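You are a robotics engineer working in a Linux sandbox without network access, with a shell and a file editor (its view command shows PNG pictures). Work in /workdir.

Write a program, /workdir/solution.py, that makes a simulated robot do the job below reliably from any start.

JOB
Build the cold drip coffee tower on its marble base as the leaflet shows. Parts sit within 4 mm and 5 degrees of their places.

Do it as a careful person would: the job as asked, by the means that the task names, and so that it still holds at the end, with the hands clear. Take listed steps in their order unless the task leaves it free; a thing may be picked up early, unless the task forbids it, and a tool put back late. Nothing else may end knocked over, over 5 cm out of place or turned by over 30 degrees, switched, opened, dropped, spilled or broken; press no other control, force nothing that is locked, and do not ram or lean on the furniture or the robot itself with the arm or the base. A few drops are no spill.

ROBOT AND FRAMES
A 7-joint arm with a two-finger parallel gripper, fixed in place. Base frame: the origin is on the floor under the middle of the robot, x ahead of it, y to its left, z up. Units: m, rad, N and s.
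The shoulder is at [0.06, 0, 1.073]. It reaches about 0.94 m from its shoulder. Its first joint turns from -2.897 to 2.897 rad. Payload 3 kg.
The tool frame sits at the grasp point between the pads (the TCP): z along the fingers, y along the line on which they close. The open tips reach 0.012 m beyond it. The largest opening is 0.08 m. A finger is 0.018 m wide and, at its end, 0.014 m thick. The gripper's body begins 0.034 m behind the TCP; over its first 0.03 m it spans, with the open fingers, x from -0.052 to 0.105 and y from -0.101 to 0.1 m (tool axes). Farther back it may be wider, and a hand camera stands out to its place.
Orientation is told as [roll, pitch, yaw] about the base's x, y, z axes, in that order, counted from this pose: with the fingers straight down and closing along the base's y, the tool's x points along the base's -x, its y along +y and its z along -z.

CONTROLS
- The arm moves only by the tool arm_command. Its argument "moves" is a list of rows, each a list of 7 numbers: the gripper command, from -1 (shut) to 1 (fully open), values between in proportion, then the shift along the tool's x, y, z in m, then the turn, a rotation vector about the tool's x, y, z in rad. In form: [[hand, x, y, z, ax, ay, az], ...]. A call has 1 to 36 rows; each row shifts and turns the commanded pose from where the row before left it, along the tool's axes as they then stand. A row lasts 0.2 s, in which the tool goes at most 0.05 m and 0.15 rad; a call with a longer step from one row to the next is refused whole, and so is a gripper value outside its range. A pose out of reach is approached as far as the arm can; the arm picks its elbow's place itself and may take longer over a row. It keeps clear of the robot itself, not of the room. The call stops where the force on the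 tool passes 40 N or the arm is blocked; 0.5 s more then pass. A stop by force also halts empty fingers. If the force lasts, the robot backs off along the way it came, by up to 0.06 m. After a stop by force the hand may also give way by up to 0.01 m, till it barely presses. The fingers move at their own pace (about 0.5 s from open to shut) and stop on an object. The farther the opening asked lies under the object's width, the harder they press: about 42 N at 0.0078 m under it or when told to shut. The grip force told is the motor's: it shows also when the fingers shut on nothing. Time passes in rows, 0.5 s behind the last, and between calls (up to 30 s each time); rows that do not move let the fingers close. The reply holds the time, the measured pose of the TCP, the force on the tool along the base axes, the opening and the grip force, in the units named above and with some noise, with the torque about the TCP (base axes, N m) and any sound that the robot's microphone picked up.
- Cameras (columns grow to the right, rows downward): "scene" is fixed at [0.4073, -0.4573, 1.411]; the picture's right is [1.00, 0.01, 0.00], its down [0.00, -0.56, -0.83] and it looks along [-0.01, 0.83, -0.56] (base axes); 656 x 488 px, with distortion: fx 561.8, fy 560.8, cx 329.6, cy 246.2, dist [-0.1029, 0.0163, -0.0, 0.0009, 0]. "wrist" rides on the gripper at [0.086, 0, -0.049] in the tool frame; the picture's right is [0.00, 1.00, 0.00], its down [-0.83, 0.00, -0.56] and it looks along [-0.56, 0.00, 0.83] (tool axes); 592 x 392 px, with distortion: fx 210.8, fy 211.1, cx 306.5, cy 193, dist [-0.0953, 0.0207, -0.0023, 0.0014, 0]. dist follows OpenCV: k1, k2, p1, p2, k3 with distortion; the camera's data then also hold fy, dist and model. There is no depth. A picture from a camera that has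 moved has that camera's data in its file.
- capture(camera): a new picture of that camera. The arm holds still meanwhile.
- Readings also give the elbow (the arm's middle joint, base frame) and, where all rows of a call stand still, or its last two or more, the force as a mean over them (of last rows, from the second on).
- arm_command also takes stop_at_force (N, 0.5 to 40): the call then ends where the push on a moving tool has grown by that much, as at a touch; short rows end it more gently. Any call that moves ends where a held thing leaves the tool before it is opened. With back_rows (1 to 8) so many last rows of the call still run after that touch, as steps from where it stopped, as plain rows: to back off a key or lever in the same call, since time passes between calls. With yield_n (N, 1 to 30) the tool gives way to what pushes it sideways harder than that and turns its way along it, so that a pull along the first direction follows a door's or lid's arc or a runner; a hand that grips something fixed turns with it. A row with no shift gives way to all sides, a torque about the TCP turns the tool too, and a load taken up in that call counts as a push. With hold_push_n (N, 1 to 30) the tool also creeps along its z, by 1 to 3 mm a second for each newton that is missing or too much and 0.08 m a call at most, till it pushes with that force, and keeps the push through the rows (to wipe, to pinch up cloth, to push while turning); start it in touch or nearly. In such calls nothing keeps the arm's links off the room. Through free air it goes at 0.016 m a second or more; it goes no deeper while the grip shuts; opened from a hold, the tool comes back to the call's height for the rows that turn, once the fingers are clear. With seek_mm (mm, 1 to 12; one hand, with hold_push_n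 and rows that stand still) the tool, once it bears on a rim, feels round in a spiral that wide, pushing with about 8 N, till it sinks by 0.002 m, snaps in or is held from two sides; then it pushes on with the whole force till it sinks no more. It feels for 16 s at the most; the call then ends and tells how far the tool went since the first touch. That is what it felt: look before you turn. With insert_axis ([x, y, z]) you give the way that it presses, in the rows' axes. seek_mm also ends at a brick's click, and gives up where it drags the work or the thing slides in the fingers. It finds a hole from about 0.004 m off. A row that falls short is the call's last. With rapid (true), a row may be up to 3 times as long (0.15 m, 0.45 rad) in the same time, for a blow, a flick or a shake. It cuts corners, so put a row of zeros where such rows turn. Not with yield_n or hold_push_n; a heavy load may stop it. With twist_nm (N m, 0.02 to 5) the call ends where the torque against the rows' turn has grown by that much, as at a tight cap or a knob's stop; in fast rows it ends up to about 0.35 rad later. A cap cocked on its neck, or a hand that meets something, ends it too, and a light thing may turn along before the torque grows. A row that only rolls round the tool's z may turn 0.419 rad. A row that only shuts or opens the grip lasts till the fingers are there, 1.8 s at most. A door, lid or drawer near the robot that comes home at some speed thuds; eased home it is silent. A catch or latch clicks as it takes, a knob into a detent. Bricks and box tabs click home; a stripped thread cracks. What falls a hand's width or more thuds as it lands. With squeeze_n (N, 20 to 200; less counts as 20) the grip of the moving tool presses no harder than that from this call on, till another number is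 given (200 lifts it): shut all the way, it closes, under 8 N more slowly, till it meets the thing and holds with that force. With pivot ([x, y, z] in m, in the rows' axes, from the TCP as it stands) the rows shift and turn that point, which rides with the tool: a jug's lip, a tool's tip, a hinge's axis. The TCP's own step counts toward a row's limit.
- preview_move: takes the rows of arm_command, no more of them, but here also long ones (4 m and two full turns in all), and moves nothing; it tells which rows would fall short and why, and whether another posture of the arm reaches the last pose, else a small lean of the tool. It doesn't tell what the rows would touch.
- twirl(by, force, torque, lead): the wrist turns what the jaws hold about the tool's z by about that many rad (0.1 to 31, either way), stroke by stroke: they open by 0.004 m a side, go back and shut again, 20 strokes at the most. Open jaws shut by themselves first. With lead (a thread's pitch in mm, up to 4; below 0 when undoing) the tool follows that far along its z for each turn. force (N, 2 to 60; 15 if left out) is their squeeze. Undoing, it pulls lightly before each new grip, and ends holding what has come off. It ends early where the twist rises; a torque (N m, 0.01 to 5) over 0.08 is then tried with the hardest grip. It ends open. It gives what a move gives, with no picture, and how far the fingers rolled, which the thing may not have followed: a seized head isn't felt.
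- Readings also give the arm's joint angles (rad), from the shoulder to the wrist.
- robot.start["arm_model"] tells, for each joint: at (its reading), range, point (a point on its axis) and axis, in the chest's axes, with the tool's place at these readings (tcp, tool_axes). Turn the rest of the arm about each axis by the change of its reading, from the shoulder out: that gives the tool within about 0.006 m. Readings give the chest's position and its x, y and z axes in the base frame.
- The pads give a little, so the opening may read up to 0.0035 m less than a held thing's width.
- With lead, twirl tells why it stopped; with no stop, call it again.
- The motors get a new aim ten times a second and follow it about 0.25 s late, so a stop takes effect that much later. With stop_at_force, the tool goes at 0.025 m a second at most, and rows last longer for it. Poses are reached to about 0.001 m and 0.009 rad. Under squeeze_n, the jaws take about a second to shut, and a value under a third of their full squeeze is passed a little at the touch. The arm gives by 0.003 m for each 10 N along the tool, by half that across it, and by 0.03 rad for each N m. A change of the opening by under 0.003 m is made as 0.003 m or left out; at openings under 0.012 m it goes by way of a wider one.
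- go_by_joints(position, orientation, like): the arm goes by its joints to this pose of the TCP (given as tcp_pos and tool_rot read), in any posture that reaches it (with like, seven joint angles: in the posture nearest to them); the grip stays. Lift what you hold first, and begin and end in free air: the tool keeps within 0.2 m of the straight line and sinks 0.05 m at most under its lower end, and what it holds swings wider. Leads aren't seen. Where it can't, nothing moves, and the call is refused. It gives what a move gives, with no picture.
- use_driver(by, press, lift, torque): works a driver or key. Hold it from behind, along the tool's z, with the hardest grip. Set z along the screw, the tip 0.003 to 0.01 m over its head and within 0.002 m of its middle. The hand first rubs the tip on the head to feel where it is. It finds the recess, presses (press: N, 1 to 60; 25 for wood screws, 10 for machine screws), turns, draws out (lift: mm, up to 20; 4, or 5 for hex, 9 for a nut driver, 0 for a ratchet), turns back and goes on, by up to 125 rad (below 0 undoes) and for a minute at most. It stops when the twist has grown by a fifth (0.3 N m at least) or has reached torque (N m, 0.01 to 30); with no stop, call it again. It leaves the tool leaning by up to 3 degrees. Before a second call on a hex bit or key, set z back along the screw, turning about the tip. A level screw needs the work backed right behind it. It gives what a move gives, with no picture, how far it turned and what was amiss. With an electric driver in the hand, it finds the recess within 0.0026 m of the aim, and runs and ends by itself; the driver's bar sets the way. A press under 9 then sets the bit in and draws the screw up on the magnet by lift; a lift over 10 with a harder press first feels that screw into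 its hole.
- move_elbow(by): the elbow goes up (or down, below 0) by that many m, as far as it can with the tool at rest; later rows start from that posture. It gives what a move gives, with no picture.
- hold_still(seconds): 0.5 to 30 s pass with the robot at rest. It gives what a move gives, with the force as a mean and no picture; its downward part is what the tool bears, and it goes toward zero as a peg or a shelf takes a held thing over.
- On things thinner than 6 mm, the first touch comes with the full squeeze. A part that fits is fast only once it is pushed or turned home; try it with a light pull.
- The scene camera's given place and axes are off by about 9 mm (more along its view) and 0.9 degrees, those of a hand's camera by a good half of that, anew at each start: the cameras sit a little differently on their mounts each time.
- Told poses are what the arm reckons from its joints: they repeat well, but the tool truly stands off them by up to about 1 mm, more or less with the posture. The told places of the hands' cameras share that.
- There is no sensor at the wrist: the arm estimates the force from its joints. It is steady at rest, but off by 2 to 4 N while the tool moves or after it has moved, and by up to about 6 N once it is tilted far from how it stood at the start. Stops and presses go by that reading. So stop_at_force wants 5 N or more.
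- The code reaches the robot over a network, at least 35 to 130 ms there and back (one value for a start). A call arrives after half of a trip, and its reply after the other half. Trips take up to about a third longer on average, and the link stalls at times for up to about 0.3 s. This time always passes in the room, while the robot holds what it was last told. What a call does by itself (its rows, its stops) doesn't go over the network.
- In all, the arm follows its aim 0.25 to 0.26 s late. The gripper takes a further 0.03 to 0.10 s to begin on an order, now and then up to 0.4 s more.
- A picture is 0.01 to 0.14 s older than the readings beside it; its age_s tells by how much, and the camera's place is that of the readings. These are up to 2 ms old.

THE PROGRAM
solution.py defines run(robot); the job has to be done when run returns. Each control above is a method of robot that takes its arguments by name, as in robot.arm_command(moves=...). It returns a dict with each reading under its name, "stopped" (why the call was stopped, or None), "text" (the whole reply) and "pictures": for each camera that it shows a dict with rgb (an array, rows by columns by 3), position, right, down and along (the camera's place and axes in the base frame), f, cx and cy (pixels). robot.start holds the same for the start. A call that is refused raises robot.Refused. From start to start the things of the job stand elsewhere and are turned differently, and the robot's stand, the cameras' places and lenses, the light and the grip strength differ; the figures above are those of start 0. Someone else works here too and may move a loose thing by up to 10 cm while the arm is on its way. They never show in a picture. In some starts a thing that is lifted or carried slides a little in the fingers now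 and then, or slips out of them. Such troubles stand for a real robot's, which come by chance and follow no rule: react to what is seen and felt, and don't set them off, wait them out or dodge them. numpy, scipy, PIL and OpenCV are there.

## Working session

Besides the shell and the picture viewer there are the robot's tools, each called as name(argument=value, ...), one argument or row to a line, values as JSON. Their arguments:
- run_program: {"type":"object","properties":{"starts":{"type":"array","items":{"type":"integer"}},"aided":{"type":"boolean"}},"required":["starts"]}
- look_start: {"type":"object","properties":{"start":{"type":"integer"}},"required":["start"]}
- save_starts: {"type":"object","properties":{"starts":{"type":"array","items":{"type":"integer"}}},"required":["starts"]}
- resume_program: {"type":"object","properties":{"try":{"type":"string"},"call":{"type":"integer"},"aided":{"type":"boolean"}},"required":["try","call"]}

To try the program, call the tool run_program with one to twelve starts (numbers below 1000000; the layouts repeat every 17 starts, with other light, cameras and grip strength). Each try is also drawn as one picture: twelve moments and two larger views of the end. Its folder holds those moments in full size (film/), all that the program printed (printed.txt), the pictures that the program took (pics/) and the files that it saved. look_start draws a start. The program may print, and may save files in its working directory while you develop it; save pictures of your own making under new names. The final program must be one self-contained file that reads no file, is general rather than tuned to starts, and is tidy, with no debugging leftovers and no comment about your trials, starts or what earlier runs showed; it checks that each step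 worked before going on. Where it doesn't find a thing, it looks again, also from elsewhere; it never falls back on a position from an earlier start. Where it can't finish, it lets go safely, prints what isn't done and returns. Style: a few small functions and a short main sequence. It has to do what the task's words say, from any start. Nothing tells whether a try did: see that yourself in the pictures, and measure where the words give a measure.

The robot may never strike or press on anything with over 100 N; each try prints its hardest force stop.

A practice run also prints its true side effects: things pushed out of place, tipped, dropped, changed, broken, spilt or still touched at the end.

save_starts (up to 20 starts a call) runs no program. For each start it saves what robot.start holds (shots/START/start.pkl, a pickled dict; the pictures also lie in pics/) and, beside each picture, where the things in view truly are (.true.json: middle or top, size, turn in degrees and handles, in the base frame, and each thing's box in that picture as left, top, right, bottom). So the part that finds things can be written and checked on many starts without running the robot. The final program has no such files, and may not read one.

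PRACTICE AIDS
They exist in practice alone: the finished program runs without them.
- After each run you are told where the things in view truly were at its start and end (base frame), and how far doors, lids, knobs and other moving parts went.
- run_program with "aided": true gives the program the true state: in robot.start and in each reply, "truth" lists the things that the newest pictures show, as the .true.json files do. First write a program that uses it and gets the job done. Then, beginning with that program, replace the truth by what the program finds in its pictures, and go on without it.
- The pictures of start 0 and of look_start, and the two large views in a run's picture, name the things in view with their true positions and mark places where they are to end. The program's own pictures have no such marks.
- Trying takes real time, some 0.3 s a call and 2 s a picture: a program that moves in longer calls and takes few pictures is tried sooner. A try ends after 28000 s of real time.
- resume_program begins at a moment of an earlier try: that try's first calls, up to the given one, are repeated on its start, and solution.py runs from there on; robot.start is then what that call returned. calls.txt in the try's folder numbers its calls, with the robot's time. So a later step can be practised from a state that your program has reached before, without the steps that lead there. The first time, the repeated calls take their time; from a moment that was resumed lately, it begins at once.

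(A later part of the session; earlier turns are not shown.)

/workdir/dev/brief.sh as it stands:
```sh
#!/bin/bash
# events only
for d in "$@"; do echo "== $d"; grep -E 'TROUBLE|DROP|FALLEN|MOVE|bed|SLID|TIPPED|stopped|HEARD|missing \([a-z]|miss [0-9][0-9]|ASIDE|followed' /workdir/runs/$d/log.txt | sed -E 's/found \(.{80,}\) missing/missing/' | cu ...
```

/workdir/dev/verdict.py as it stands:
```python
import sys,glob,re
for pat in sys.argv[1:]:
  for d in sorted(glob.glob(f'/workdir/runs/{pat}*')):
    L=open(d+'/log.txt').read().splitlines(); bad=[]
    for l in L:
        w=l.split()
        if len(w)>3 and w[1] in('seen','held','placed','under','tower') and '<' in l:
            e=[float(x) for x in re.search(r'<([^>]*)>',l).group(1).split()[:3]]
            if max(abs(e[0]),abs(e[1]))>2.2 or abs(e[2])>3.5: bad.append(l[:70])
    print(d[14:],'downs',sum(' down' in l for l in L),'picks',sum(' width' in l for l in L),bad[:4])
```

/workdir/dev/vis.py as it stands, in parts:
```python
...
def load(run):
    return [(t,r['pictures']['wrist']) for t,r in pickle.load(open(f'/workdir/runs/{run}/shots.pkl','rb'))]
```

run_program(
  starts=[155,156,157,158,159,160,161,162,163,164,165],
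  aided=true,
)

```text
start 155: the program ran to its end; ended at 972 s after 720 calls; force stops 0; side effects: none; picture: runs/034_start155/film.png
truly, at the start (base frame, m): marble tower base middle [0.563, 0.122, 0.758], turned -94.0 degrees; walnut post middle [0.657, -0.055, 0.81], turned -90.0 degrees; walnut post middle [0.657, -0.105, 0.81], turned -90.0 degrees; walnut post middle [0.657, -0.155, 0.81], turned -90.0 degrees; walnut post middle [0.657, -0.205, 0.81], turned -90.0 degrees; walnut ring shelf middle [0.513, -0.177, 0.746], turned -89.0 degrees; brass finial middle [0.457, 0.176, 0.766], turned -62.0 degrees; walnut ring shelf middle [0.408, -0.103, 0.746], turned -85.0 degrees; brass finial middle [0.603, -0.105, 0.768], turned -90.0 degrees; small glass carafe middle [0.577, 0.355, 0.781], turned 77.0 degrees; glass grounds cup middle [0.378, 0.116, 0.776], turned -145.0 degrees; steel filter disc middle [0.413, 0.291, 0.768], turned -94.0 degrees; white drip dish middle [0.383, 0.439, 0.749], turned 166.0 degrees; glass water bowl middle [0.617, 0.53, 0.782], turned -146.0 degrees; red valve needle middle [0.603, -0.18, 0.775], turned -90.0 degrees; walnut tower lid middle [0.442, 0.559, 0.756], turned -81.0 degrees
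truly, at the end (base frame, m): marble tower base middle [0.563, 0.122, 0.758], turned -94.0 degrees; walnut post middle [0.556, 0.038, 0.934], turned -72.0 degrees; walnut post middle [0.569, 0.207, 0.934], turned -149.0 degrees; walnut post middle [0.556, 0.037, 0.812], turned -91.0 degrees; walnut post middle [0.569, 0.207, 0.812], turned -15.0 degrees; walnut ring shelf middle [0.562, 0.122, 1.008], turned -94.0 degrees; brass finial middle [0.556, 0.038, 1.014], turned -61.0 degrees; walnut ring shelf middle [0.563, 0.122, 0.886], turned -94.0 degrees; brass finial middle [0.569, 0.207, 1.014], turned -15.0 degrees; small glass carafe middle [0.563, 0.123, 0.811], turned 61.0 degrees; glass grounds cup middle [0.562, 0.122, 0.894], turned -145.0 degrees; steel filter disc middle [0.563, 0.122, 0.89], turned -125.0 degrees; white drip dish middle [0.563, 0.122, 0.932], turned 136.0 degrees; glass water bowl middle [0.562, 0.123, 1.034], turned -175.0 degrees; red valve needle middle [0.562, 0.123, 1.031], turned -55.0 degrees; walnut tower lid middle [0.562, 0.122, 1.086], turned -127.0 degrees

start 156: the program ran to its end; ended at 916 s after 693 calls; force stops 0; side effects: none; picture: runs/034_start156/film.png
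truly, at the start (base frame, m): marble tower base middle [0.345, 0.451, 0.758], turned -64.0 degrees; walnut post middle [0.539, 0.39, 0.81], turned -45.0 degrees; walnut post middle [0.574, 0.355, 0.81], turned -45.0 degrees; walnut post middle [0.609, 0.32, 0.81], turned -45.0 degrees; walnut post middle [0.645, 0.284, 0.81], turned -45.0 degrees; walnut ring shelf middle [0.529, 0.197, 0.746], turned -41.0 degrees; brass finial middle [0.683, 0.222, 0.766], turned 112.0 degrees; walnut ring shelf middle [0.379, 0.183, 0.746], turned -41.0 degrees; brass finial middle [0.27, 0.272, 0.766], turned -61.0 degrees; small glass carafe middle [0.238, 0.63, 0.781], turned -180.0 degrees; glass grounds cup middle [0.181, 0.388, 0.776], turned 179.0 degrees; steel filter disc middle [-0.002, 0.537, 0.768], turned 91.0 degrees; white drip dish middle [0.113, 0.511, 0.749], turned 66.0 degrees; glass water bowl middle [0.122, 0.762, 0.782], turned -57.0 degrees; red valve needle middle [0.589, 0.264, 0.775], turned -45.0 degrees; walnut tower lid middle [0.064, 0.643, 0.756], turned -45.0 degrees
truly, at the end (base frame, m): marble tower base middle [0.345, 0.451, 0.758], turned -64.0 degrees; walnut post middle [0.382, 0.375, 0.934], turned -29.0 degrees; walnut post middle [0.307, 0.528, 0.934], turned -45.0 degrees; walnut post middle [0.383, 0.375, 0.812], turned -60.0 degrees; walnut post middle [0.307, 0.527, 0.812], turned 16.0 degrees; walnut ring shelf middle [0.345, 0.451, 1.008], turned -64.0 degrees; brass finial middle [0.382, 0.375, 1.014], turned 144.0 degrees; walnut ring shelf middle [0.345, 0.451, 0.886], turned -64.0 degrees; brass finial middle [0.307, 0.528, 1.014], turned -46.0 degrees; small glass carafe middle [0.344, 0.451, 0.811], turned 164.0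 degrees; glass grounds cup middle [0.344, 0.451, 0.894], turned 164.0 degrees; steel filter disc middle [0.344, 0.451, 0.89], turned 62.0 degrees; white drip dish middle [0.344, 0.45, 0.932], turned 38.0 degrees; glass water bowl middle [0.344, 0.452, 1.034], turned -83.0 degrees; red valve needle middle [0.345, 0.452, 1.031], turned -16.0 degrees; walnut tower lid middle [0.344, 0.452, 1.086], turned -76.0 degrees

start 157: the program ran to its end; ended at 940 s after 680 calls; force stops 0; side effects: none; picture: runs/034_start157/film.png
truly, at the start (base frame, m): marble tower base middle [0.441, 0.115, 0.758], turned 72.0 degrees; walnut post middle [0.666, -0.118, 0.81], turned -92.0 degrees; walnut post middle [0.664, -0.168, 0.81], turned -92.0 degrees; walnut post middle [0.662, -0.218, 0.81], turned -92.0 degrees; walnut post middle [0.66, -0.268, 0.81], turned -92.0 degrees; walnut ring shelf middle [0.513, -0.244, 0.746], turned -85.0 degrees; brass finial middle [0.639, 0.108, 0.766], turned -173.0 degrees; walnut ring shelf middle [0.397, -0.138, 0.746], turned -91.0 degrees; brass finial middle [0.699, 0.1, 0.766], turned -49.0 degrees; small glass carafe middle [0.616, 0.286, 0.781], turned -111.0 degrees; glass grounds cup middle [0.609, 0.003, 0.776], turned -26.0 degrees; steel filter disc middle [0.603, 0.178, 0.768], turned -148.0 degrees; white drip dish middle [0.45, 0.366, 0.749], turned -109.0 degrees; glass water bowl middle [0.598, 0.404, 0.782], turned -85.0 degrees; red valve needle middle [0.607, -0.241, 0.775], turned -92.0 degrees; walnut tower lid middle [0.461, 0.491, 0.756], turned -66.0 degrees
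truly, at the end (base frame, m): marble tower base middle [0.442, 0.115, 0.758], turned 72.0 degrees; walnut post middle [0.416, 0.034, 0.934], turned -77.0 degrees; walnut post middle [0.468, 0.196, 0.934], turned -108.0 degrees; walnut post middle [0.416, 0.034, 0.812], turned -166.0 degrees; walnut post middle [0.468, 0.197, 0.812], turned -19.0 degrees; walnut ring shelf middle [0.442, 0.115, 1.008], turned -108.0 degrees; brass finial middle [0.468, 0.196, 1.014], turned -157.0 degrees; walnut ring shelf middle [0.442, 0.115, 0.886], turned -108.0 degrees; brass finial middle [0.416, 0.034, 1.014], turned -48.0 degrees; small glass carafe middle [0.442, 0.116, 0.811], turned -127.0 degrees; glass grounds cup middle [0.441, 0.116, 0.894], turned -10.0 degrees; steel filter disc middle [0.442, 0.115, 0.89], turned -147.0 degrees; white drip dish middle [0.442, 0.115, 0.932], turned -139.0 degrees; glass water bowl middle [0.442, 0.115, 1.034], turned -99.0 degrees; red valve needle middle [0.442, 0.115, 1.031], turned -47.0 degrees; walnut tower lid middle [0.442, 0.115, 1.086], turned -97.0 degrees

start 158: the program ran to its end; ended at 981 s after 724 calls; force stops 0; side effects: none; picture: runs/034_start158/film.png
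truly, at the start (base frame, m): marble tower base middle [0.608, 0.167, 0.758], turned -93.0 degrees; walnut post middle [0.707, -0.005, 0.81], turned -90.0 degrees; walnut post middle [0.707, -0.055, 0.81], turned -90.0 degrees; walnut post middle [0.707, -0.105, 0.81], turned -90.0 degrees; walnut post middle [0.707, -0.155, 0.81], turned -90.0 degrees; walnut ring shelf middle [0.56, -0.12, 0.746], turned -87.0 degrees; brass finial middle [0.452, 0.112, 0.766], turned -63.0 degrees; walnut ring shelf middle [0.443, -0.046, 0.746], turned -90.0 degrees; brass finial middle [0.779, 0.196, 0.766], turned -32.0 degrees; small glass carafe middle [0.587, 0.344, 0.781], turned -97.0 degrees; glass grounds cup middle [0.451, 0.387, 0.776], turned 19.0 degrees; steel filter disc middle [0.466, 0.179, 0.768], turned -169.0 degrees; white drip dish middle [0.472, 0.264, 0.749], turned 133.0 degrees; glass water bowl middle [0.598, 0.539, 0.782], turned -86.0 degrees; red valve needle middle [0.653, -0.13, 0.775], turned -90.0 degrees; walnut tower lid middle [0.45, 0.541, 0.756], turned -86.0 degrees
truly, at the end (base frame, m): marble tower base middle [0.608, 0.167, 0.758], turned -93.0 degrees; walnut post middle [0.612, 0.252, 0.812], turned -45.0 degrees; walnut post middle [0.604, 0.083, 0.812], turned -15.0 degrees; walnut post middle [0.612, 0.252, 0.934], turned -28.0 degrees; walnut post middle [0.604, 0.083, 0.934], turned -74.0 degrees; walnut ring shelf middle [0.608, 0.167, 1.008], turned -93.0 degrees; brass finial middle [0.612, 0.252, 1.014], turned -62.0 degrees; walnut ring shelf middle [0.608, 0.167, 0.886], turned -93.0 degrees; brass finial middle [0.604, 0.082, 1.014], turned 70.0 degrees; small glass carafe middle [0.608, 0.167, 0.811], turned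 -112.0 degrees; glass grounds cup middle [0.607, 0.166, 0.894], turned -11.0 degrees; steel filter disc middle [0.608, 0.166, 0.89], turned -169.0 degrees; white drip dish middle [0.608, 0.166, 0.932], turned 118.0 degrees; glass water bowl middle [0.608, 0.167, 1.034], turned -115.0 degrees; red valve needle middle [0.608, 0.168, 1.031], turned -59.0 degrees; walnut tower lid middle [0.609, 0.167, 1.086], turned -115.0 degrees

start 159: the program ran to its end; ended at 977 s after 696 calls; force stops 0; side effects: none; picture: runs/034_start159/film.png
truly, at the start (base frame, m): marble tower base middle [0.643, 0.193, 0.758], turned 89.0 degrees; walnut post middle [0.756, -0.037, 0.81], turned -87.0 degrees; walnut post middle [0.759, -0.087, 0.81], turned -87.0 degrees; walnut post middle [0.761, -0.137, 0.81], turned -87.0 degrees; walnut post middle [0.764, -0.187, 0.81], turned -87.0 degrees; walnut ring shelf middle [0.613, -0.126, 0.746], turned -92.0 degrees; brass finial middle [0.485, -0.187, 0.766], turned -105.0 degrees; walnut ring shelf middle [0.513, -0.03, 0.746], turned -92.0 degrees; brass finial middle [0.473, 0.11, 0.766], turned 65.0 degrees; small glass carafe middle [0.698, 0.401, 0.781], turned -96.0 degrees; glass grounds cup middle [0.528, 0.425, 0.776], turned 128.0 degrees; steel filter disc middle [0.5, 0.283, 0.768], turned 19.0 degrees; white drip dish middle [0.499, 0.53, 0.749], turned -148.0 degrees; glass water bowl middle [0.735, 0.521, 0.782], turned -90.0 degrees; red valve needle middle [0.709, -0.165, 0.775], turned -87.0 degrees; walnut tower lid middle [0.609, 0.586, 0.756], turned 174.0 degrees
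truly, at the end (base frame, m): marble tower base middle [0.643, 0.193, 0.758], turned 89.0 degrees; walnut post middle [0.644, 0.278, 0.812], turned -42.0 degrees; walnut post middle [0.642, 0.108, 0.812], turned -10.0 degrees; walnut post middle [0.644, 0.278, 0.934], turned 4.0 degrees; walnut post middle [0.642, 0.108, 0.934], turned -58.0 degrees; walnut ring shelf middle [0.643, 0.193, 0.886], turned -91.0 degrees; brass finial middle [0.642, 0.108, 1.014], turned -74.0 degrees; walnut ring shelf middle [0.643, 0.192, 1.008], turned -91.0 degrees; brass finial middle [0.645, 0.278, 1.014], turned 77.0 degrees; small glass carafe middle [0.644, 0.192, 0.811], turned -111.0 degrees; glass grounds cup middle [0.643, 0.193, 0.894], turned 99.0 degrees; steel filter disc middle [0.643, 0.193, 0.89], turned 5.0 degrees; white drip dish middle [0.643, 0.193, 0.932], turned -177.0 degrees; glass water bowl middle [0.643, 0.192, 1.034], turned -107.0 degrees; red valve needle middle [0.644, 0.192, 1.031], turned -55.0 degrees; walnut tower lid middle [0.644, 0.192, 1.086], turned 147.0 degrees

start 160: the program ran to its end; ended at 1006 s after 726 calls; force stops 0; side effects: none; picture: runs/034_start160/film.png
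truly, at the start (base frame, m): marble tower base middle [0.247, 0.558, 0.758], turned -43.0 degrees; walnut post middle [0.484, 0.456, 0.81], turned -47.0 degrees; walnut post middle [0.519, 0.42, 0.81], turned -47.0 degrees; walnut post middle [0.553, 0.383, 0.81], turned -47.0 degrees; walnut post middle [0.587, 0.347, 0.81], turned -47.0 degrees; walnut ring shelf middle [0.481, 0.248, 0.746], turned -50.0 degrees; brass finial middle [0.343, 0.597, 0.766], turned -47.0 degrees; walnut ring shelf middle [0.306, 0.268, 0.746], turned -40.0 degrees; brass finial middle [0.311, 0.403, 0.766], turned 166.0 degrees; small glass carafe middle [0.146, 0.696, 0.781], turned -135.0 degrees; glass grounds cup middle [-0.076, 0.701, 0.776], turned 2.0 degrees; steel filter disc middle [0.006, 0.651, 0.768], turned 74.0 degrees; white drip dish middle [0.07, 0.554, 0.749], turned -140.0 degrees; glass water bowl middle [0.025, 0.828, 0.782], turned 152.0 degrees; red valve needle middle [0.53, 0.328, 0.775], turned -47.0 degrees; walnut tower lid middle [0.135, 0.407, 0.756], turned 171.0 degrees
truly, at the end (base frame, m): marble tower base middle [0.247, 0.558, 0.758], turned -43.0 degrees; walnut post middle [0.31, 0.501, 0.934], turned -33.0 degrees; walnut post middle [0.185, 0.616, 0.934], turned -45.0 degrees; walnut post middle [0.31, 0.501, 0.812], turned -46.0 degrees; walnut post middle [0.185, 0.616, 0.812], turned -108.0 degrees; walnut ring shelf middle [0.247, 0.559, 1.008], turned -43.0 degrees; brass finial middle [0.185, 0.616, 1.014], turned -122.0 degrees; walnut ring shelf middle [0.247, 0.559, 0.886], turned -43.0 degrees; brass finial middle [0.31, 0.5, 1.014], turned 163.0 degrees; small glass carafe middle [0.247, 0.559, 0.811], turned -151.0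 degrees; glass grounds cup middle [0.246, 0.559, 0.894], turned -28.0 degrees; steel filter disc middle [0.246, 0.558, 0.89], turned 61.0 degrees; white drip dish middle [0.247, 0.559, 0.932], turned -156.0 degrees; glass water bowl middle [0.248, 0.558, 1.034], turned 178.0 degrees; red valve needle middle [0.248, 0.559, 1.031], turned -2.0 degrees; walnut tower lid middle [0.248, 0.558, 1.086], turned 156.0 degrees

start 161: the program ran to its end; ended at 1042 s after 769 calls; force stops 0; side effects: none; picture: runs/034_start161/film.png
truly, at the start (base frame, m): marble tower base middle [0.369, 0.577, 0.758], turned 45.0 degrees; walnut post middle [0.61, 0.461, 0.81], turned -45.0 degrees; walnut post middle [0.645, 0.426, 0.81], turned -45.0 degrees; walnut post middle [0.68, 0.39, 0.81], turned -45.0 degrees; walnut post middle [0.716, 0.355, 0.81], turned -45.0 degrees; walnut ring shelf middle [0.603, 0.19, 0.746], turned 156.0 degrees; brass finial middle [0.494, 0.456, 0.766], turned -57.0 degrees; walnut ring shelf middle [0.411, 0.337, 0.746], turned 105.0 degrees; brass finial middle [0.789, 0.284, 0.766], turned 151.0 degrees; small glass carafe middle [0.316, 0.708, 0.781], turned -44.0 degrees; glass grounds cup middle [0.227, 0.642, 0.776], turned -43.0 degrees; steel filter disc middle [0.245, 0.447, 0.768], turned 103.0 degrees; white drip dish middle [0.142, 0.566, 0.749], turned 137.0 degrees; glass water bowl middle [0.14, 0.725, 0.782], turned -49.0 degrees; red valve needle middle [0.66, 0.334, 0.775], turned -45.0 degrees; walnut tower lid middle [0.069, 0.635, 0.756], turned -47.0 degrees
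truly, at the end (base frame, m): marble tower base middle [0.369, 0.577, 0.758], turned 45.0 degrees; walnut post middle [0.43, 0.637, 0.812], turned 62.0 degrees; walnut post middle [0.309, 0.517, 0.934], turned -9.0 degrees; walnut post middle [0.43, 0.637, 0.934], turned -73.0 degrees; walnut post middle [0.309, 0.517, 0.812], turned -59.0 degrees; walnut ring shelf middle [0.37, 0.577, 0.886], turned -135.0 degrees; brass finial middle [0.43, 0.637, 1.014], turned -43.0 degrees; walnut ring shelf middle [0.37, 0.577, 1.008], turned 45.0 degrees; brass finial middle [0.31, 0.517, 1.014], turned -168.0 degrees; small glass carafe middle [0.369, 0.577, 0.811], turned -29.0 degrees; glass grounds cup middle [0.37, 0.577, 0.894], turned -73.0 degrees; steel filter disc middle [0.371, 0.577, 0.89], turned 104.0 degrees; white drip dish middle [0.37, 0.577, 0.932], turned 106.0 degrees; glass water bowl middle [0.37, 0.577, 1.034], turned -65.0 degrees; red valve needle middle [0.37, 0.577, 1.031], turned -10.0 degrees; walnut tower lid middle [0.371, 0.577, 1.086], turned -77.0 degrees

start 162: the program ran to its end; ended at 935 s after 708 calls; force stops 0; side effects: none; picture: runs/034_start162/film.png
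truly, at the start (base frame, m): marble tower base middle [0.391, 0.524, 0.758], turned 123.0 degrees; walnut post middle [0.587, 0.424, 0.81], turned -48.0 degrees; walnut post middle [0.621, 0.387, 0.81], turned -48.0 degrees; walnut post middle [0.655, 0.35, 0.81], turned -48.0 degrees; walnut post middle [0.688, 0.313, 0.81], turned -48.0 degrees; walnut ring shelf middle [0.572, 0.216, 0.746], turned -46.0 degrees; brass finial middle [0.473, 0.384, 0.766], turned -116.0 degrees; walnut ring shelf middle [0.413, 0.232, 0.746], turned -50.0 degrees; brass finial middle [0.341, 0.354, 0.766], turned -26.0 degrees; small glass carafe middle [0.284, 0.681, 0.781], turned -56.0 degrees; glass grounds cup middle [0.254, 0.376, 0.776], turned 15.0 degrees; steel filter disc middle [0.006, 0.583, 0.768], turned -25.0 degrees; white drip dish middle [0.183, 0.46, 0.749], turned -81.0 degrees; glass water bowl middle [0.188, 0.75, 0.782], turned 135.0 degrees; red valve needle middle [0.632, 0.295, 0.775], turned -48.0 degrees; walnut tower lid middle [0.15, 0.601, 0.756], turned 161.0 degrees
truly, at the end (base frame, m): marble tower base middle [0.391, 0.524, 0.758], turned 123.0 degrees; walnut post middle [0.438, 0.453, 0.934], turned -32.0 degrees; walnut post middle [0.345, 0.596, 0.934], turned -61.0 degrees; walnut post middle [0.438, 0.453, 0.812], turned -61.0 degrees; walnut post middle [0.345, 0.596, 0.812], turned -62.0 degrees; walnut ring shelf middle [0.391, 0.524, 1.008], turned -57.0 degrees; brass finial middle [0.438, 0.453, 1.014], turned -146.0 degrees; walnut ring shelf middle [0.391, 0.524, 0.886], turned -57.0 degrees; brass finial middle [0.346, 0.596, 1.014], turned -11.0 degrees; small glass carafe middle [0.391, 0.524, 0.811], turned -84.0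 degrees; glass grounds cup middle [0.39, 0.524, 0.894], turned 14.0 degrees; steel filter disc middle [0.391, 0.525, 0.89], turned -54.0 degrees; white drip dish middle [0.391, 0.524, 0.932], turned -96.0 degrees; glass water bowl middle [0.392, 0.524, 1.034], turned 118.0 degrees; red valve needle middle [0.392, 0.525, 1.031], turned -20.0 degrees; walnut tower lid middle [0.392, 0.524, 1.086], turned 133.0 degrees

start 163: the program ran to its end; ended at 963 s after 736 calls; force stops 0; side effects: none; picture: runs/034_start163/film.png
truly, at the start (base frame, m): marble tower base middle [0.36, 0.349, 0.758], turned -155.0 degrees; walnut post middle [0.61, 0.32, 0.81], turned -45.0 degrees; walnut post middle [0.645, 0.284, 0.81], turned -45.0 degrees; walnut post middle [0.68, 0.249, 0.81], turned -45.0 degrees; walnut post middle [0.716, 0.214, 0.81], turned -45.0 degrees; walnut ring shelf middle [0.618, 0.109, 0.746], turned -41.0 degrees; brass finial middle [0.494, 0.439, 0.766], turned 21.0 degrees; walnut ring shelf middle [0.459, 0.088, 0.746], turned 142.0 degrees; brass finial middle [0.742, 0.157, 0.766], turned -124.0 degrees; small glass carafe middle [0.192, 0.693, 0.781], turned 59.0 degrees; glass grounds cup middle [0.27, 0.473, 0.776], turned -54.0 degrees; steel filter disc middle [0.113, 0.44, 0.768], turned -34.0 degrees; white drip dish middle [0.054, 0.638, 0.749], turned -178.0 degrees; glass water bowl middle [0.33, 0.558, 0.782], turned -136.0 degrees; red valve needle middle [0.66, 0.193, 0.775], turned -45.0 degrees; walnut tower lid middle [0.135, 0.568, 0.756], turned -43.0 degrees
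truly, at the end (base frame, m): marble tower base middle [0.36, 0.349, 0.758], turned -155.0 degrees; walnut post middle [0.438, 0.386, 0.812], turned 45.0 degrees; walnut post middle [0.284, 0.313, 0.934], turned -16.0 degrees; walnut post middle [0.437, 0.386, 0.934], turned -119.0 degrees; walnut post middle [0.284, 0.313, 0.812], turned -46.0 degrees; walnut ring shelf middle [0.361, 0.349, 1.008], turned 25.0 degrees; brass finial middle [0.284, 0.313, 1.014], turned 81.0 degrees; walnut ring shelf middle [0.36, 0.349, 0.886], turned -155.0 degrees; brass finial middle [0.437, 0.385, 1.014], turned -94.0 degrees; small glass carafe middle [0.361, 0.349, 0.811], turned 30.0 degrees; glass grounds cup middle [0.36, 0.35, 0.894], turned -67.0 degrees; steel filter disc middle [0.359, 0.35, 0.89], turned -63.0 degrees; white drip dish middle [0.36, 0.35, 0.932], turned 136.0 degrees; glass water bowl middle [0.361, 0.349, 1.034], turned -150.0 degrees; red valve needle middle [0.362, 0.349, 1.031], turned -18.0 degrees; walnut tower lid middle [0.362, 0.349, 1.086], turned -72.0 degrees

start 164: the program ran to its end; ended at 1013 s after 715 calls; force stops 0; side effects: none; picture: runs/034_start164/film.png
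truly, at the start (base frame, m): marble tower base middle [0.275, 0.503, 0.758], turned -71.0 degrees; walnut post middle [0.502, 0.439, 0.81], turned -45.0 degrees; walnut post middle [0.537, 0.404, 0.81], turned -45.0 degrees; walnut post middle [0.573, 0.368, 0.81], turned -45.0 degrees; walnut post middle [0.608, 0.333, 0.81], turned -45.0 degrees; walnut ring shelf middle [0.512, 0.218, 0.746], turned -42.0 degrees; brass finial middle [0.352, 0.355, 0.766], turned 123.0 degrees; walnut ring shelf middle [0.347, 0.224, 0.746], turned -46.0 degrees; brass finial middle [0.648, 0.281, 0.766], turned -7.0 degrees; small glass carafe middle [0.074, 0.609, 0.781], turned 35.0 degrees; glass grounds cup middle [-0.016, 0.562, 0.776], turned 136.0 degrees; steel filter disc middle [0.155, 0.373, 0.768], turned 36.0 degrees; white drip dish middle [0.092, 0.452, 0.749], turned 70.0 degrees; glass water bowl middle [0.053, 0.818, 0.782], turned -152.0 degrees; red valve needle middle [0.552, 0.313, 0.775], turned -45.0 degrees; walnut tower lid middle [-0.004, 0.701, 0.756], turned 49.0 degrees
truly, at the end (base frame, m): marble tower base middle [0.275, 0.503, 0.758], turned -71.0 degrees; walnut post middle [0.302, 0.423, 0.934], turned -31.0 degrees; walnut post middle [0.248, 0.584, 0.934], turned -60.0 degrees; walnut post middle [0.303, 0.422, 0.812], turned -106.0 degrees; walnut post middle [0.248, 0.584, 0.812], turned -61.0 degrees; walnut ring shelf middle [0.276, 0.503, 1.008], turned 109.0 degrees; brass finial middle [0.248, 0.584, 1.014], turned 92.0 degrees; walnut ring shelf middle [0.275, 0.503, 0.886], turned 109.0 degrees; brass finial middle [0.303, 0.423, 1.014], turned 25.0 degrees; small glass carafe middle [0.275, 0.503, 0.811], turned 21.0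 degrees; glass grounds cup middle [0.275, 0.503, 0.894], turned 105.0 degrees; steel filter disc middle [0.275, 0.503, 0.89], turned 48.0 degrees; white drip dish middle [0.276, 0.503, 0.932], turned 55.0 degrees; glass water bowl middle [0.276, 0.504, 1.034], turned -153.0 degrees; red valve needle middle [0.276, 0.504, 1.031], turned -15.0 degrees; walnut tower lid middle [0.276, 0.503, 1.086], turned 20.0 degrees

start 165: the program ran to its end; ended at 1053 s after 780 calls; force stops 0; side effects: none; picture: runs/034_start165/film.png
truly, at the start (base frame, m): marble tower base middle [0.629, 0.035, 0.758], turned -87.0 degrees; walnut post middle [0.756, -0.165, 0.81], turned -89.0 degrees; walnut post middle [0.757, -0.215, 0.81], turned -89.0 degrees; walnut post middle [0.759, -0.265, 0.81], turned -89.0 degrees; walnut post middle [0.76, -0.315, 0.81], turned -89.0 degrees; walnut ring shelf middle [0.596, -0.264, 0.746], turned -87.0 degrees; brass finial middle [0.698, -0.375, 0.766], turned -11.0 degrees; walnut ring shelf middle [0.451, -0.208, 0.746], turned -95.0 degrees; brass finial middle [0.703, -0.216, 0.768], turned -89.0 degrees; small glass carafe middle [0.671, 0.233, 0.781], turned 139.0 degrees; glass grounds cup middle [0.497, 0.223, 0.776], turned 111.0 degrees; steel filter disc middle [0.508, -0.016, 0.768], turned 65.0 degrees; white drip dish middle [0.495, 0.39, 0.749], turned 5.0 degrees; glass water bowl middle [0.717, 0.377, 0.782], turned -92.0 degrees; red valve needle middle [0.705, -0.291, 0.775], turned -89.0 degrees; walnut tower lid middle [0.6, 0.36, 0.756], turned -90.0 degrees
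truly, at the end (base frame, m): marble tower base middle [0.629, 0.035, 0.758], turned -87.0 degrees; walnut post middle [0.625, 0.12, 0.812], turned -12.0 degrees; walnut post middle [0.632, -0.049, 0.812], turned -72.0 degrees; walnut post middle [0.625, 0.12, 0.934], turned -57.0 degrees; walnut post middle [0.632, -0.049, 0.934], turned -73.0 degrees; walnut ring shelf middle [0.628, 0.036, 1.008], turned -87.0 degrees; brass finial middle [0.625, 0.12, 1.014], turned 34.0 degrees; walnut ring shelf middle [0.628, 0.036, 0.886], turned -88.0 degrees; brass finial middle [0.632, -0.049, 1.014], turned -43.0 degrees; small glass carafe middle [0.628, 0.036, 0.811], turned 122.0 degrees; glass grounds cup middle [0.626, 0.035, 0.894], turned 92.0 degrees; steel filter disc middle [0.626, 0.034, 0.89], turned 70.0 degrees; white drip dish middle [0.627, 0.035, 0.932], turned -24.0 degrees; glass water bowl middle [0.628, 0.035, 1.034], turned -123.0 degrees; red valve needle middle [0.628, 0.035, 1.031], turned -59.0 degrees; walnut tower lid middle [0.628, 0.034, 1.086], turned -121.0 degrees
```

```bash
cd /workdir; dev/brief.sh $(ls runs | grep ^034) | cut -c1-150; python3 dev/verdict.py 034
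```

```text
== 034_start155
88  held 0.525 <-0.3 1.2 1.2> d[-0.34 0.19 12.8] tilt 0.2 SLID 
330 TROUBLE the dish is not where it was
== 034_start156
83  held 0.294 <-0.6 -0.4 0.6> d[4.42 0.67 -0.70] tilt 0.2 SLID tipped
166  held 0.738 <-0.3 0.1 1.0> d[2.17 0.49 15.4] tilt 0.2 SLID 
211  held 0.689 <0.5 0.6 -0.1 y-0.2> d[1.42 0.67 0.39] tilt 0.1 SLID 
498  held 0.422 <-0.7 0.5 0.5 T1> d[-1.66 0.39 4.13] tilt 0.2 SLID 
== 034_start157
206  held 0.78 <0.5 -0.8 -0.7 y-0.5> d[1.89 -0.37 0.22] tilt 0.2 SLID 
== 034_start158
64 STEP 0 finial MOVE 5.54 [-1.84 -0.00]
== 034_start159
== 034_start160
65 STEP 0 finial MOVE 16.7 [-0.02 -0.00]
== 034_start161
80 stopped in row 1: the held thing left the tool; the commanded pose is now the measured one [0.20 0.60 -0.30] [0.32 0.71 0.85]
80 TROUBLE the carafe has slipped out of the fingers
206 stopped in row 1: the held thing left the tool; the commanded pose is now the measured one [-2.00 -0.90 -2.20] [0.64 0.43 0.90]
206 TROUBLE the post has slipped out of the fingers
222 tower followed <0.1 0.1 -0.5 y0.3>
708  held 0.41 <-0.1 1.0 -1.1 T1> d[-0.70 0.16 11.6] tilt 0.2 SLID 
== 034_start162
217  held 0.651 <-0.4 -0.2 -1.0 y0.6> d[2.05 0.24 0.52] tilt 0.2 SLID 
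== 034_start163
64 STEP 0 finial MOVE 28 [-0.00 -0.00]
88  held 0.442 <0.2 0.7 -1.7 T2> d[-1.91 -0.62 1.55] tilt 2.3 SLID tipped
249  held 0.594 <-1.0 0.0 -1.1 y-0.1> d[1.97 0.70 0.66] tilt 0.1 SLID 
== 034_start164
281 TROUBLE the filter is not where it was
297 tower followed <0.4 -0.4 0.7 y-0.3>
377  held 0.586 <-0.0 -0.7 0.6> d[0.87 0.69 3.61] tilt 0.3 SLID 
== 034_start165
70 TROUBLE the carafe is not where it was
86 tower followed <0.2 1.0 0.1 y-0.4>
321  held 0.561 <0.2 0.2 1.1> d[0.33 -0.40 4.85] tilt 0.3 SLID 
494 stopped in row 1: the held thing left the tool; the commanded pose is now the measured one [-0.40 -0.80 -1.50] [0.57 -0.29 0.79]
494 TROUBLE the shelf has slipped out of the fingers
635  held 0.357 <1.8 0.8 -0.2> d[2.69 0.03 -2.18] tilt 1.1 SLID tipped
680  held 0.311 <1.1 0.8 0.4 T1> d[0.22 0.05 6.64] tilt 0.6 SLID 
034_start155 downs 15 picks 15 ['330  seen 0.0336 <6.8 59.0 1.5>']
034_start156 downs 15 picks 15 []
034_start157 downs 15 picks 15 []
034_start158 downs 16 picks 16 []
034_start159 downs 15 picks 15 []
034_start160 downs 16 picks 16 []
034_start161 downs 15 picks 17 []
034_start162 downs 15 picks 15 []
034_start163 downs 16 picks 16 ['387  tower 0.313 <-3.0 -0.3 -0.5 y0.4>', '389  tower 0.275 <-3.0 -0.1 -0.6 y0.5>', '429  under post <-2.3 -0.4 -1.6> d[0.00 0.00 0.00] tilt 0.0']
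034_start164 downs 15 picks 15 ['281  seen 0.0376 <-9.6 -75.6 -0.2>']
034_start165 downs 17 picks 16 ['70  seen 0.0399 <69.7 12.1 0.6>', '616  held 0.413 <2.8 0.2 -2.6> d[-1.90 -0.03 2.29] tilt 0.1  ', '624  held 0.344 <2.9 0.4 -2.4> d[-0.01 -0.14 -0.07] tilt 0.1  ']
```

```bash
cd /workdir/dev; cat > s4.py <<'EOF'
import sys,pickle,glob,numpy as np,os,json
Z={'carafe':[.811],'post':[.812,.934],'shelf':[.886,1.008],'cup':[.894],'disc':[.890],'dish':[.932],'finial':[1.014],'bowl':[1.034],'needle':[1.031],'lid':[1.086]}
for d in sorted(sum([glob.glob(f'/workdir/runs/{p}*') for p in sys.argv[1:]],[])):
    if os.path.exists(d+'/last.json') or not os.path.exists(d+'/calls.pkl'): continue
    C=pickle.load(open(d+'/calls.pkl','rb')); last={}
    for n,k,r in C:
        if n=='capture':
            for t in r.get('truth',[]):
                s=t['name'].split()[-1]
                if s=='base': last['base']=t
                for z in Z.get(s,[]):
                    if abs(t['centre'][2]-z)<.0035 and 'base' in last and np.hypot(*np.subtract(t['centre'],last['base']['centre'])[:2])<(.095 if s in('post','finial') else .02):
                        a=np.radians(last['base']['yaw']); side=int(np.sign(np.subtract(t['centre'],last['base']['centre'])[:2]@[np.cos(a),np.sin(a)])) if s in('post','finial') else 0
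                        last[f'{s}:{z}:{side}']=t
    json.dump(last,open(d+'/last.json','w'),default=float); del C
R={}
for d in sorted(sum([glob.glob(f'/workdir/runs/{p}*/last.json') for p in sys.argv[1:]],[])):
    L=json.load(open(d)); b=L.pop('base'); a=np.radians(b['yaw'])
    for k,t in L.items():
        s,z,side=k.split(':'); e=np.subtract(t['centre'],b['centre'])[:2]-int(side)*.085*np.array([np.cos(a),np.sin(a)])
        R.setdefault(s+z,[]).append((np.hypot(*e)*1000,t['tilt']))
for k,v in R.items(): v=np.array(v); print(k,len(v),'rms %.1f'%np.sqrt((v[:,0]**2).mean()),'top',np.round(np.sort(v[:,0])[-4:],1),'tilt',v[:,1].max())
EOF
timeout 560 python3 s4.py 024 028 029 033 034
```

```text
carafe0.811 27 rms 0.9 top [1.4 1.4 1.4 1.4] tilt 0.0
post0.812 54 rms 0.9 top [1.3 1.4 1.5 1.7] tilt 0.0
shelf0.886 27 rms 0.7 top [1.  1.  1.4 1.4] tilt 0.0
cup0.894 27 rms 1.1 top [1.4 1.4 2.2 3. ] tilt 0.0
disc0.89 24 rms 1.3 top [1.4 2.  2.8 3.2] tilt 0.0
dish0.932 24 rms 1.1 top [1.4 1.4 2.  2.8] tilt 0.0
post0.934 48 rms 0.9 top [1.3 1.5 1.5 1.7] tilt 0.0
shelf1.008 24 rms 0.9 top [1.  1.4 1.4 1.4] tilt 0.0
finial1.014 46 rms 0.8 top [1.3 1.5 1.5 1.7] tilt 0.0
bowl1.034 22 rms 1.2 top [1.4 1.4 2.  2.2] tilt 0.0
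needle1.031 22 rms 1.4 top [2.  2.  2.  2.2] tilt 0.0
lid1.086 22 rms 1.3 top [2.  2.  2.  2.2] tilt 0.0
```

```bash
cd /workdir; for r in 034_start165 033_start153 032_start150; do [ -f runs/$r/log.txt ] && awk '/STEP 5 /{p=1} /STEP 8 /{p=0} p' runs/$r/log.txt | grep -vE '^[0-9]+ +\.|touch' | cut -c1-130; echo; done
```

```text
252 STEP 5 cup 23 [0.08 -0.00]
256  seen 0.414 <0.5 0.8 0.9>
258  seen 0.423 <0.4 0.8 0.8>
271  width 0.053 [-0.20 -0.60 0.40]
272  placing 35.9 [-0.01 0.00]
276  held 0.404 <1.0 0.8 0.5> d[-0.13 0.24 0.02] tilt 0.1  
276  tower 0.521 <-0.1 1.0 0.8 y-0.3>
278  held 0.431 <0.4 0.0 1.0> d[-0.04 -0.09 0.00] tilt 0.1  
278  tower 0.532 <-0.1 1.1 0.7 y-0.4>
278  under shelf <0.5 0.4 0.7 y0.2> d[-0.00 0.10 0.00] tilt 0.0
297  down 0.177 <1.1 0.4 -42.2> [-1.60 -0.90 10.1]
302  placed 0.464 <0.7 0.5 0.8> d[-0.05 -0.18 0.00] tilt 0.0
302 STEP 6 filter 27 [0.07 -0.00]
306  seen 0.622 <1.2 0.5 1.0>
308  seen 0.483 <1.1 0.5 1.0>
316  width 0.0126 [0.30 0.10 1.40]
317  placing 27 [-0.03 -0.00]
321  held 0.561 <0.2 0.2 1.1> d[0.33 -0.40 4.85] tilt 0.3 SLID 
321  tower 0.443 <0.1 1.1 1.1 y-0.3>
323  held 0.582 <1.0 0.3 0.8> d[-0.29 0.06 0.17] tilt 0.0  
323  tower 0.447 <0.1 1.1 0.9 y-0.3>
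323  under cup <0.6 0.3 0.9> d[-0.04 0.02 0.00] tilt 0.0
352  down 11.5 <0.9 0.7 -65.1> [-1.60 -1.20 3.40]
358  placed 0.214 <1.6 0.1 -0.1> d[-0.75 -0.90 0.00] tilt 0.0
358 STEP 7 dish 16.6 [-0.18 -0.00]
362  seen 0.813 <0.4 0.2 0.9>
364  seen 0.745 <0.4 0.3 0.9>
370  width 0.055 [-2.10 -0.40 2.10]
371  placing 40 [-0.01 -0.00]
375  held 0.713 <1.1 0.8 0.9> d[-0.23 -0.18 0.04] tilt 0.1  
375  tower 0.381 <0.1 0.8 0.4 y-0.2>
377  held 0.705 <0.5 0.1 0.8> d[0.02 -0.03 -0.03] tilt 0.0  
377  tower 0.405 <0.2 1.0 0.3 y-0.3>
377  under cup <1.6 0.7 0.3> d[-1.04 -0.41 0.00] tilt 0.0
383  down 0.189 <-0.5 0.2 -14.0> [-1.90 -2.00 6.40]
388  placed 0.626 <0.3 1.0 0.8> d[-0.13 0.02 0.00] tilt 0.0

266 STEP 5 cup 23 [-0.01 -0.00]
271  seen 0.393 <0.1 -0.5 -0.6>
273  seen 0.388 <0.1 -0.2 -0.7>
283  width 0.0537 [1.10 -0.20 0.30]
284  placing 40 [-0.06 -0.00]
288  held 0.399 <-0.1 0.5 -1.0> d[-0.45 0.55 0.02] tilt 0.3  
288  tower 0.444 <0.4 -0.9 -0.7 y-0.3>
290  held 0.365 <0.0 0.8 -0.5> d[-0.08 -0.07 0.05] tilt 0.1  
290  tower 0.381 <0.4 -0.8 -0.8 y-0.4>
290  under shelf <-0.2 -0.1 -0.8 y-0.5> d[-0.01 -0.09 0.00] tilt 0.0
309  down 0.0318 <0.5 1.0 -43.8> [-0.10 -2.70 6.90]
314  placed 0.436 <-0.5 0.2 -0.9> d[0.15 -1.02 0.00] tilt 0.0
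314 STEP 6 filter 27 [0.05 -0.00]
318  seen 0.61 <-0.7 -0.7 0.4>
320  seen 0.641 <-0.7 -0.5 0.3>
326  width 0.0123 [1.00 -1.60 1.10]
327  placing 26.5 [0.10 -0.00]
331  held 0.515 <-0.1 0.0 -0.2> d[-0.13 0.03 0.01] tilt 0.2  
331  tower 0.39 <0.4 -0.7 -0.6 y-0.3>
333  held 0.553 <-0.4 0.1 0.0> d[-0.10 0.03 0.02] tilt 0.2  
333  tower 0.374 <0.4 -0.7 -0.8 y-0.3>
333  under cup <-0.0 -0.1 -0.8> d[0.02 -0.10 0.00] tilt 0.0
358  down 11 <0.4 -0.2 -66.4> [-1.70 -1.10 2.40]
364  placed 0.376 <-0.7 -0.1 -1.3> d[0.22 0.22 0.00] tilt 0.0
364 STEP 7 dish 35.5 [0.06 -0.00]
368  seen 0.751 <-0.9 0.2 -0.9>
370  seen 0.714 <-1.0 0.1 -0.5>
379  width 0.055 [-0.50 -2.90 1.30]
380  placing 40 [-0.07 -0.00]
384  held 0.584 <-0.6 0.5 -1.1> d[-0.48 -0.28 -0.07] tilt 0.1  
384  tower 0.364 <0.5 -1.0 -0.8 y-0.4>
386  held 0.649 <-0.0 0.2 -1.1> d[0.07 -0.04 -0.04] tilt 0.0  
386  tower 0.345 <0.6 -0.7 -1.1 y-0.5>
386  under cup <-0.6 0.7 -1.1> d[0.32 -0.18 0.00] tilt 0.0
393  down -0.0794 <0.8 0.9 -16.6> [-1.70 -3.70 8.70]
398  placed 0.639 <-0.4 -0.3 -0.6> d[0.30 0.11 0.00] tilt 0.0
```

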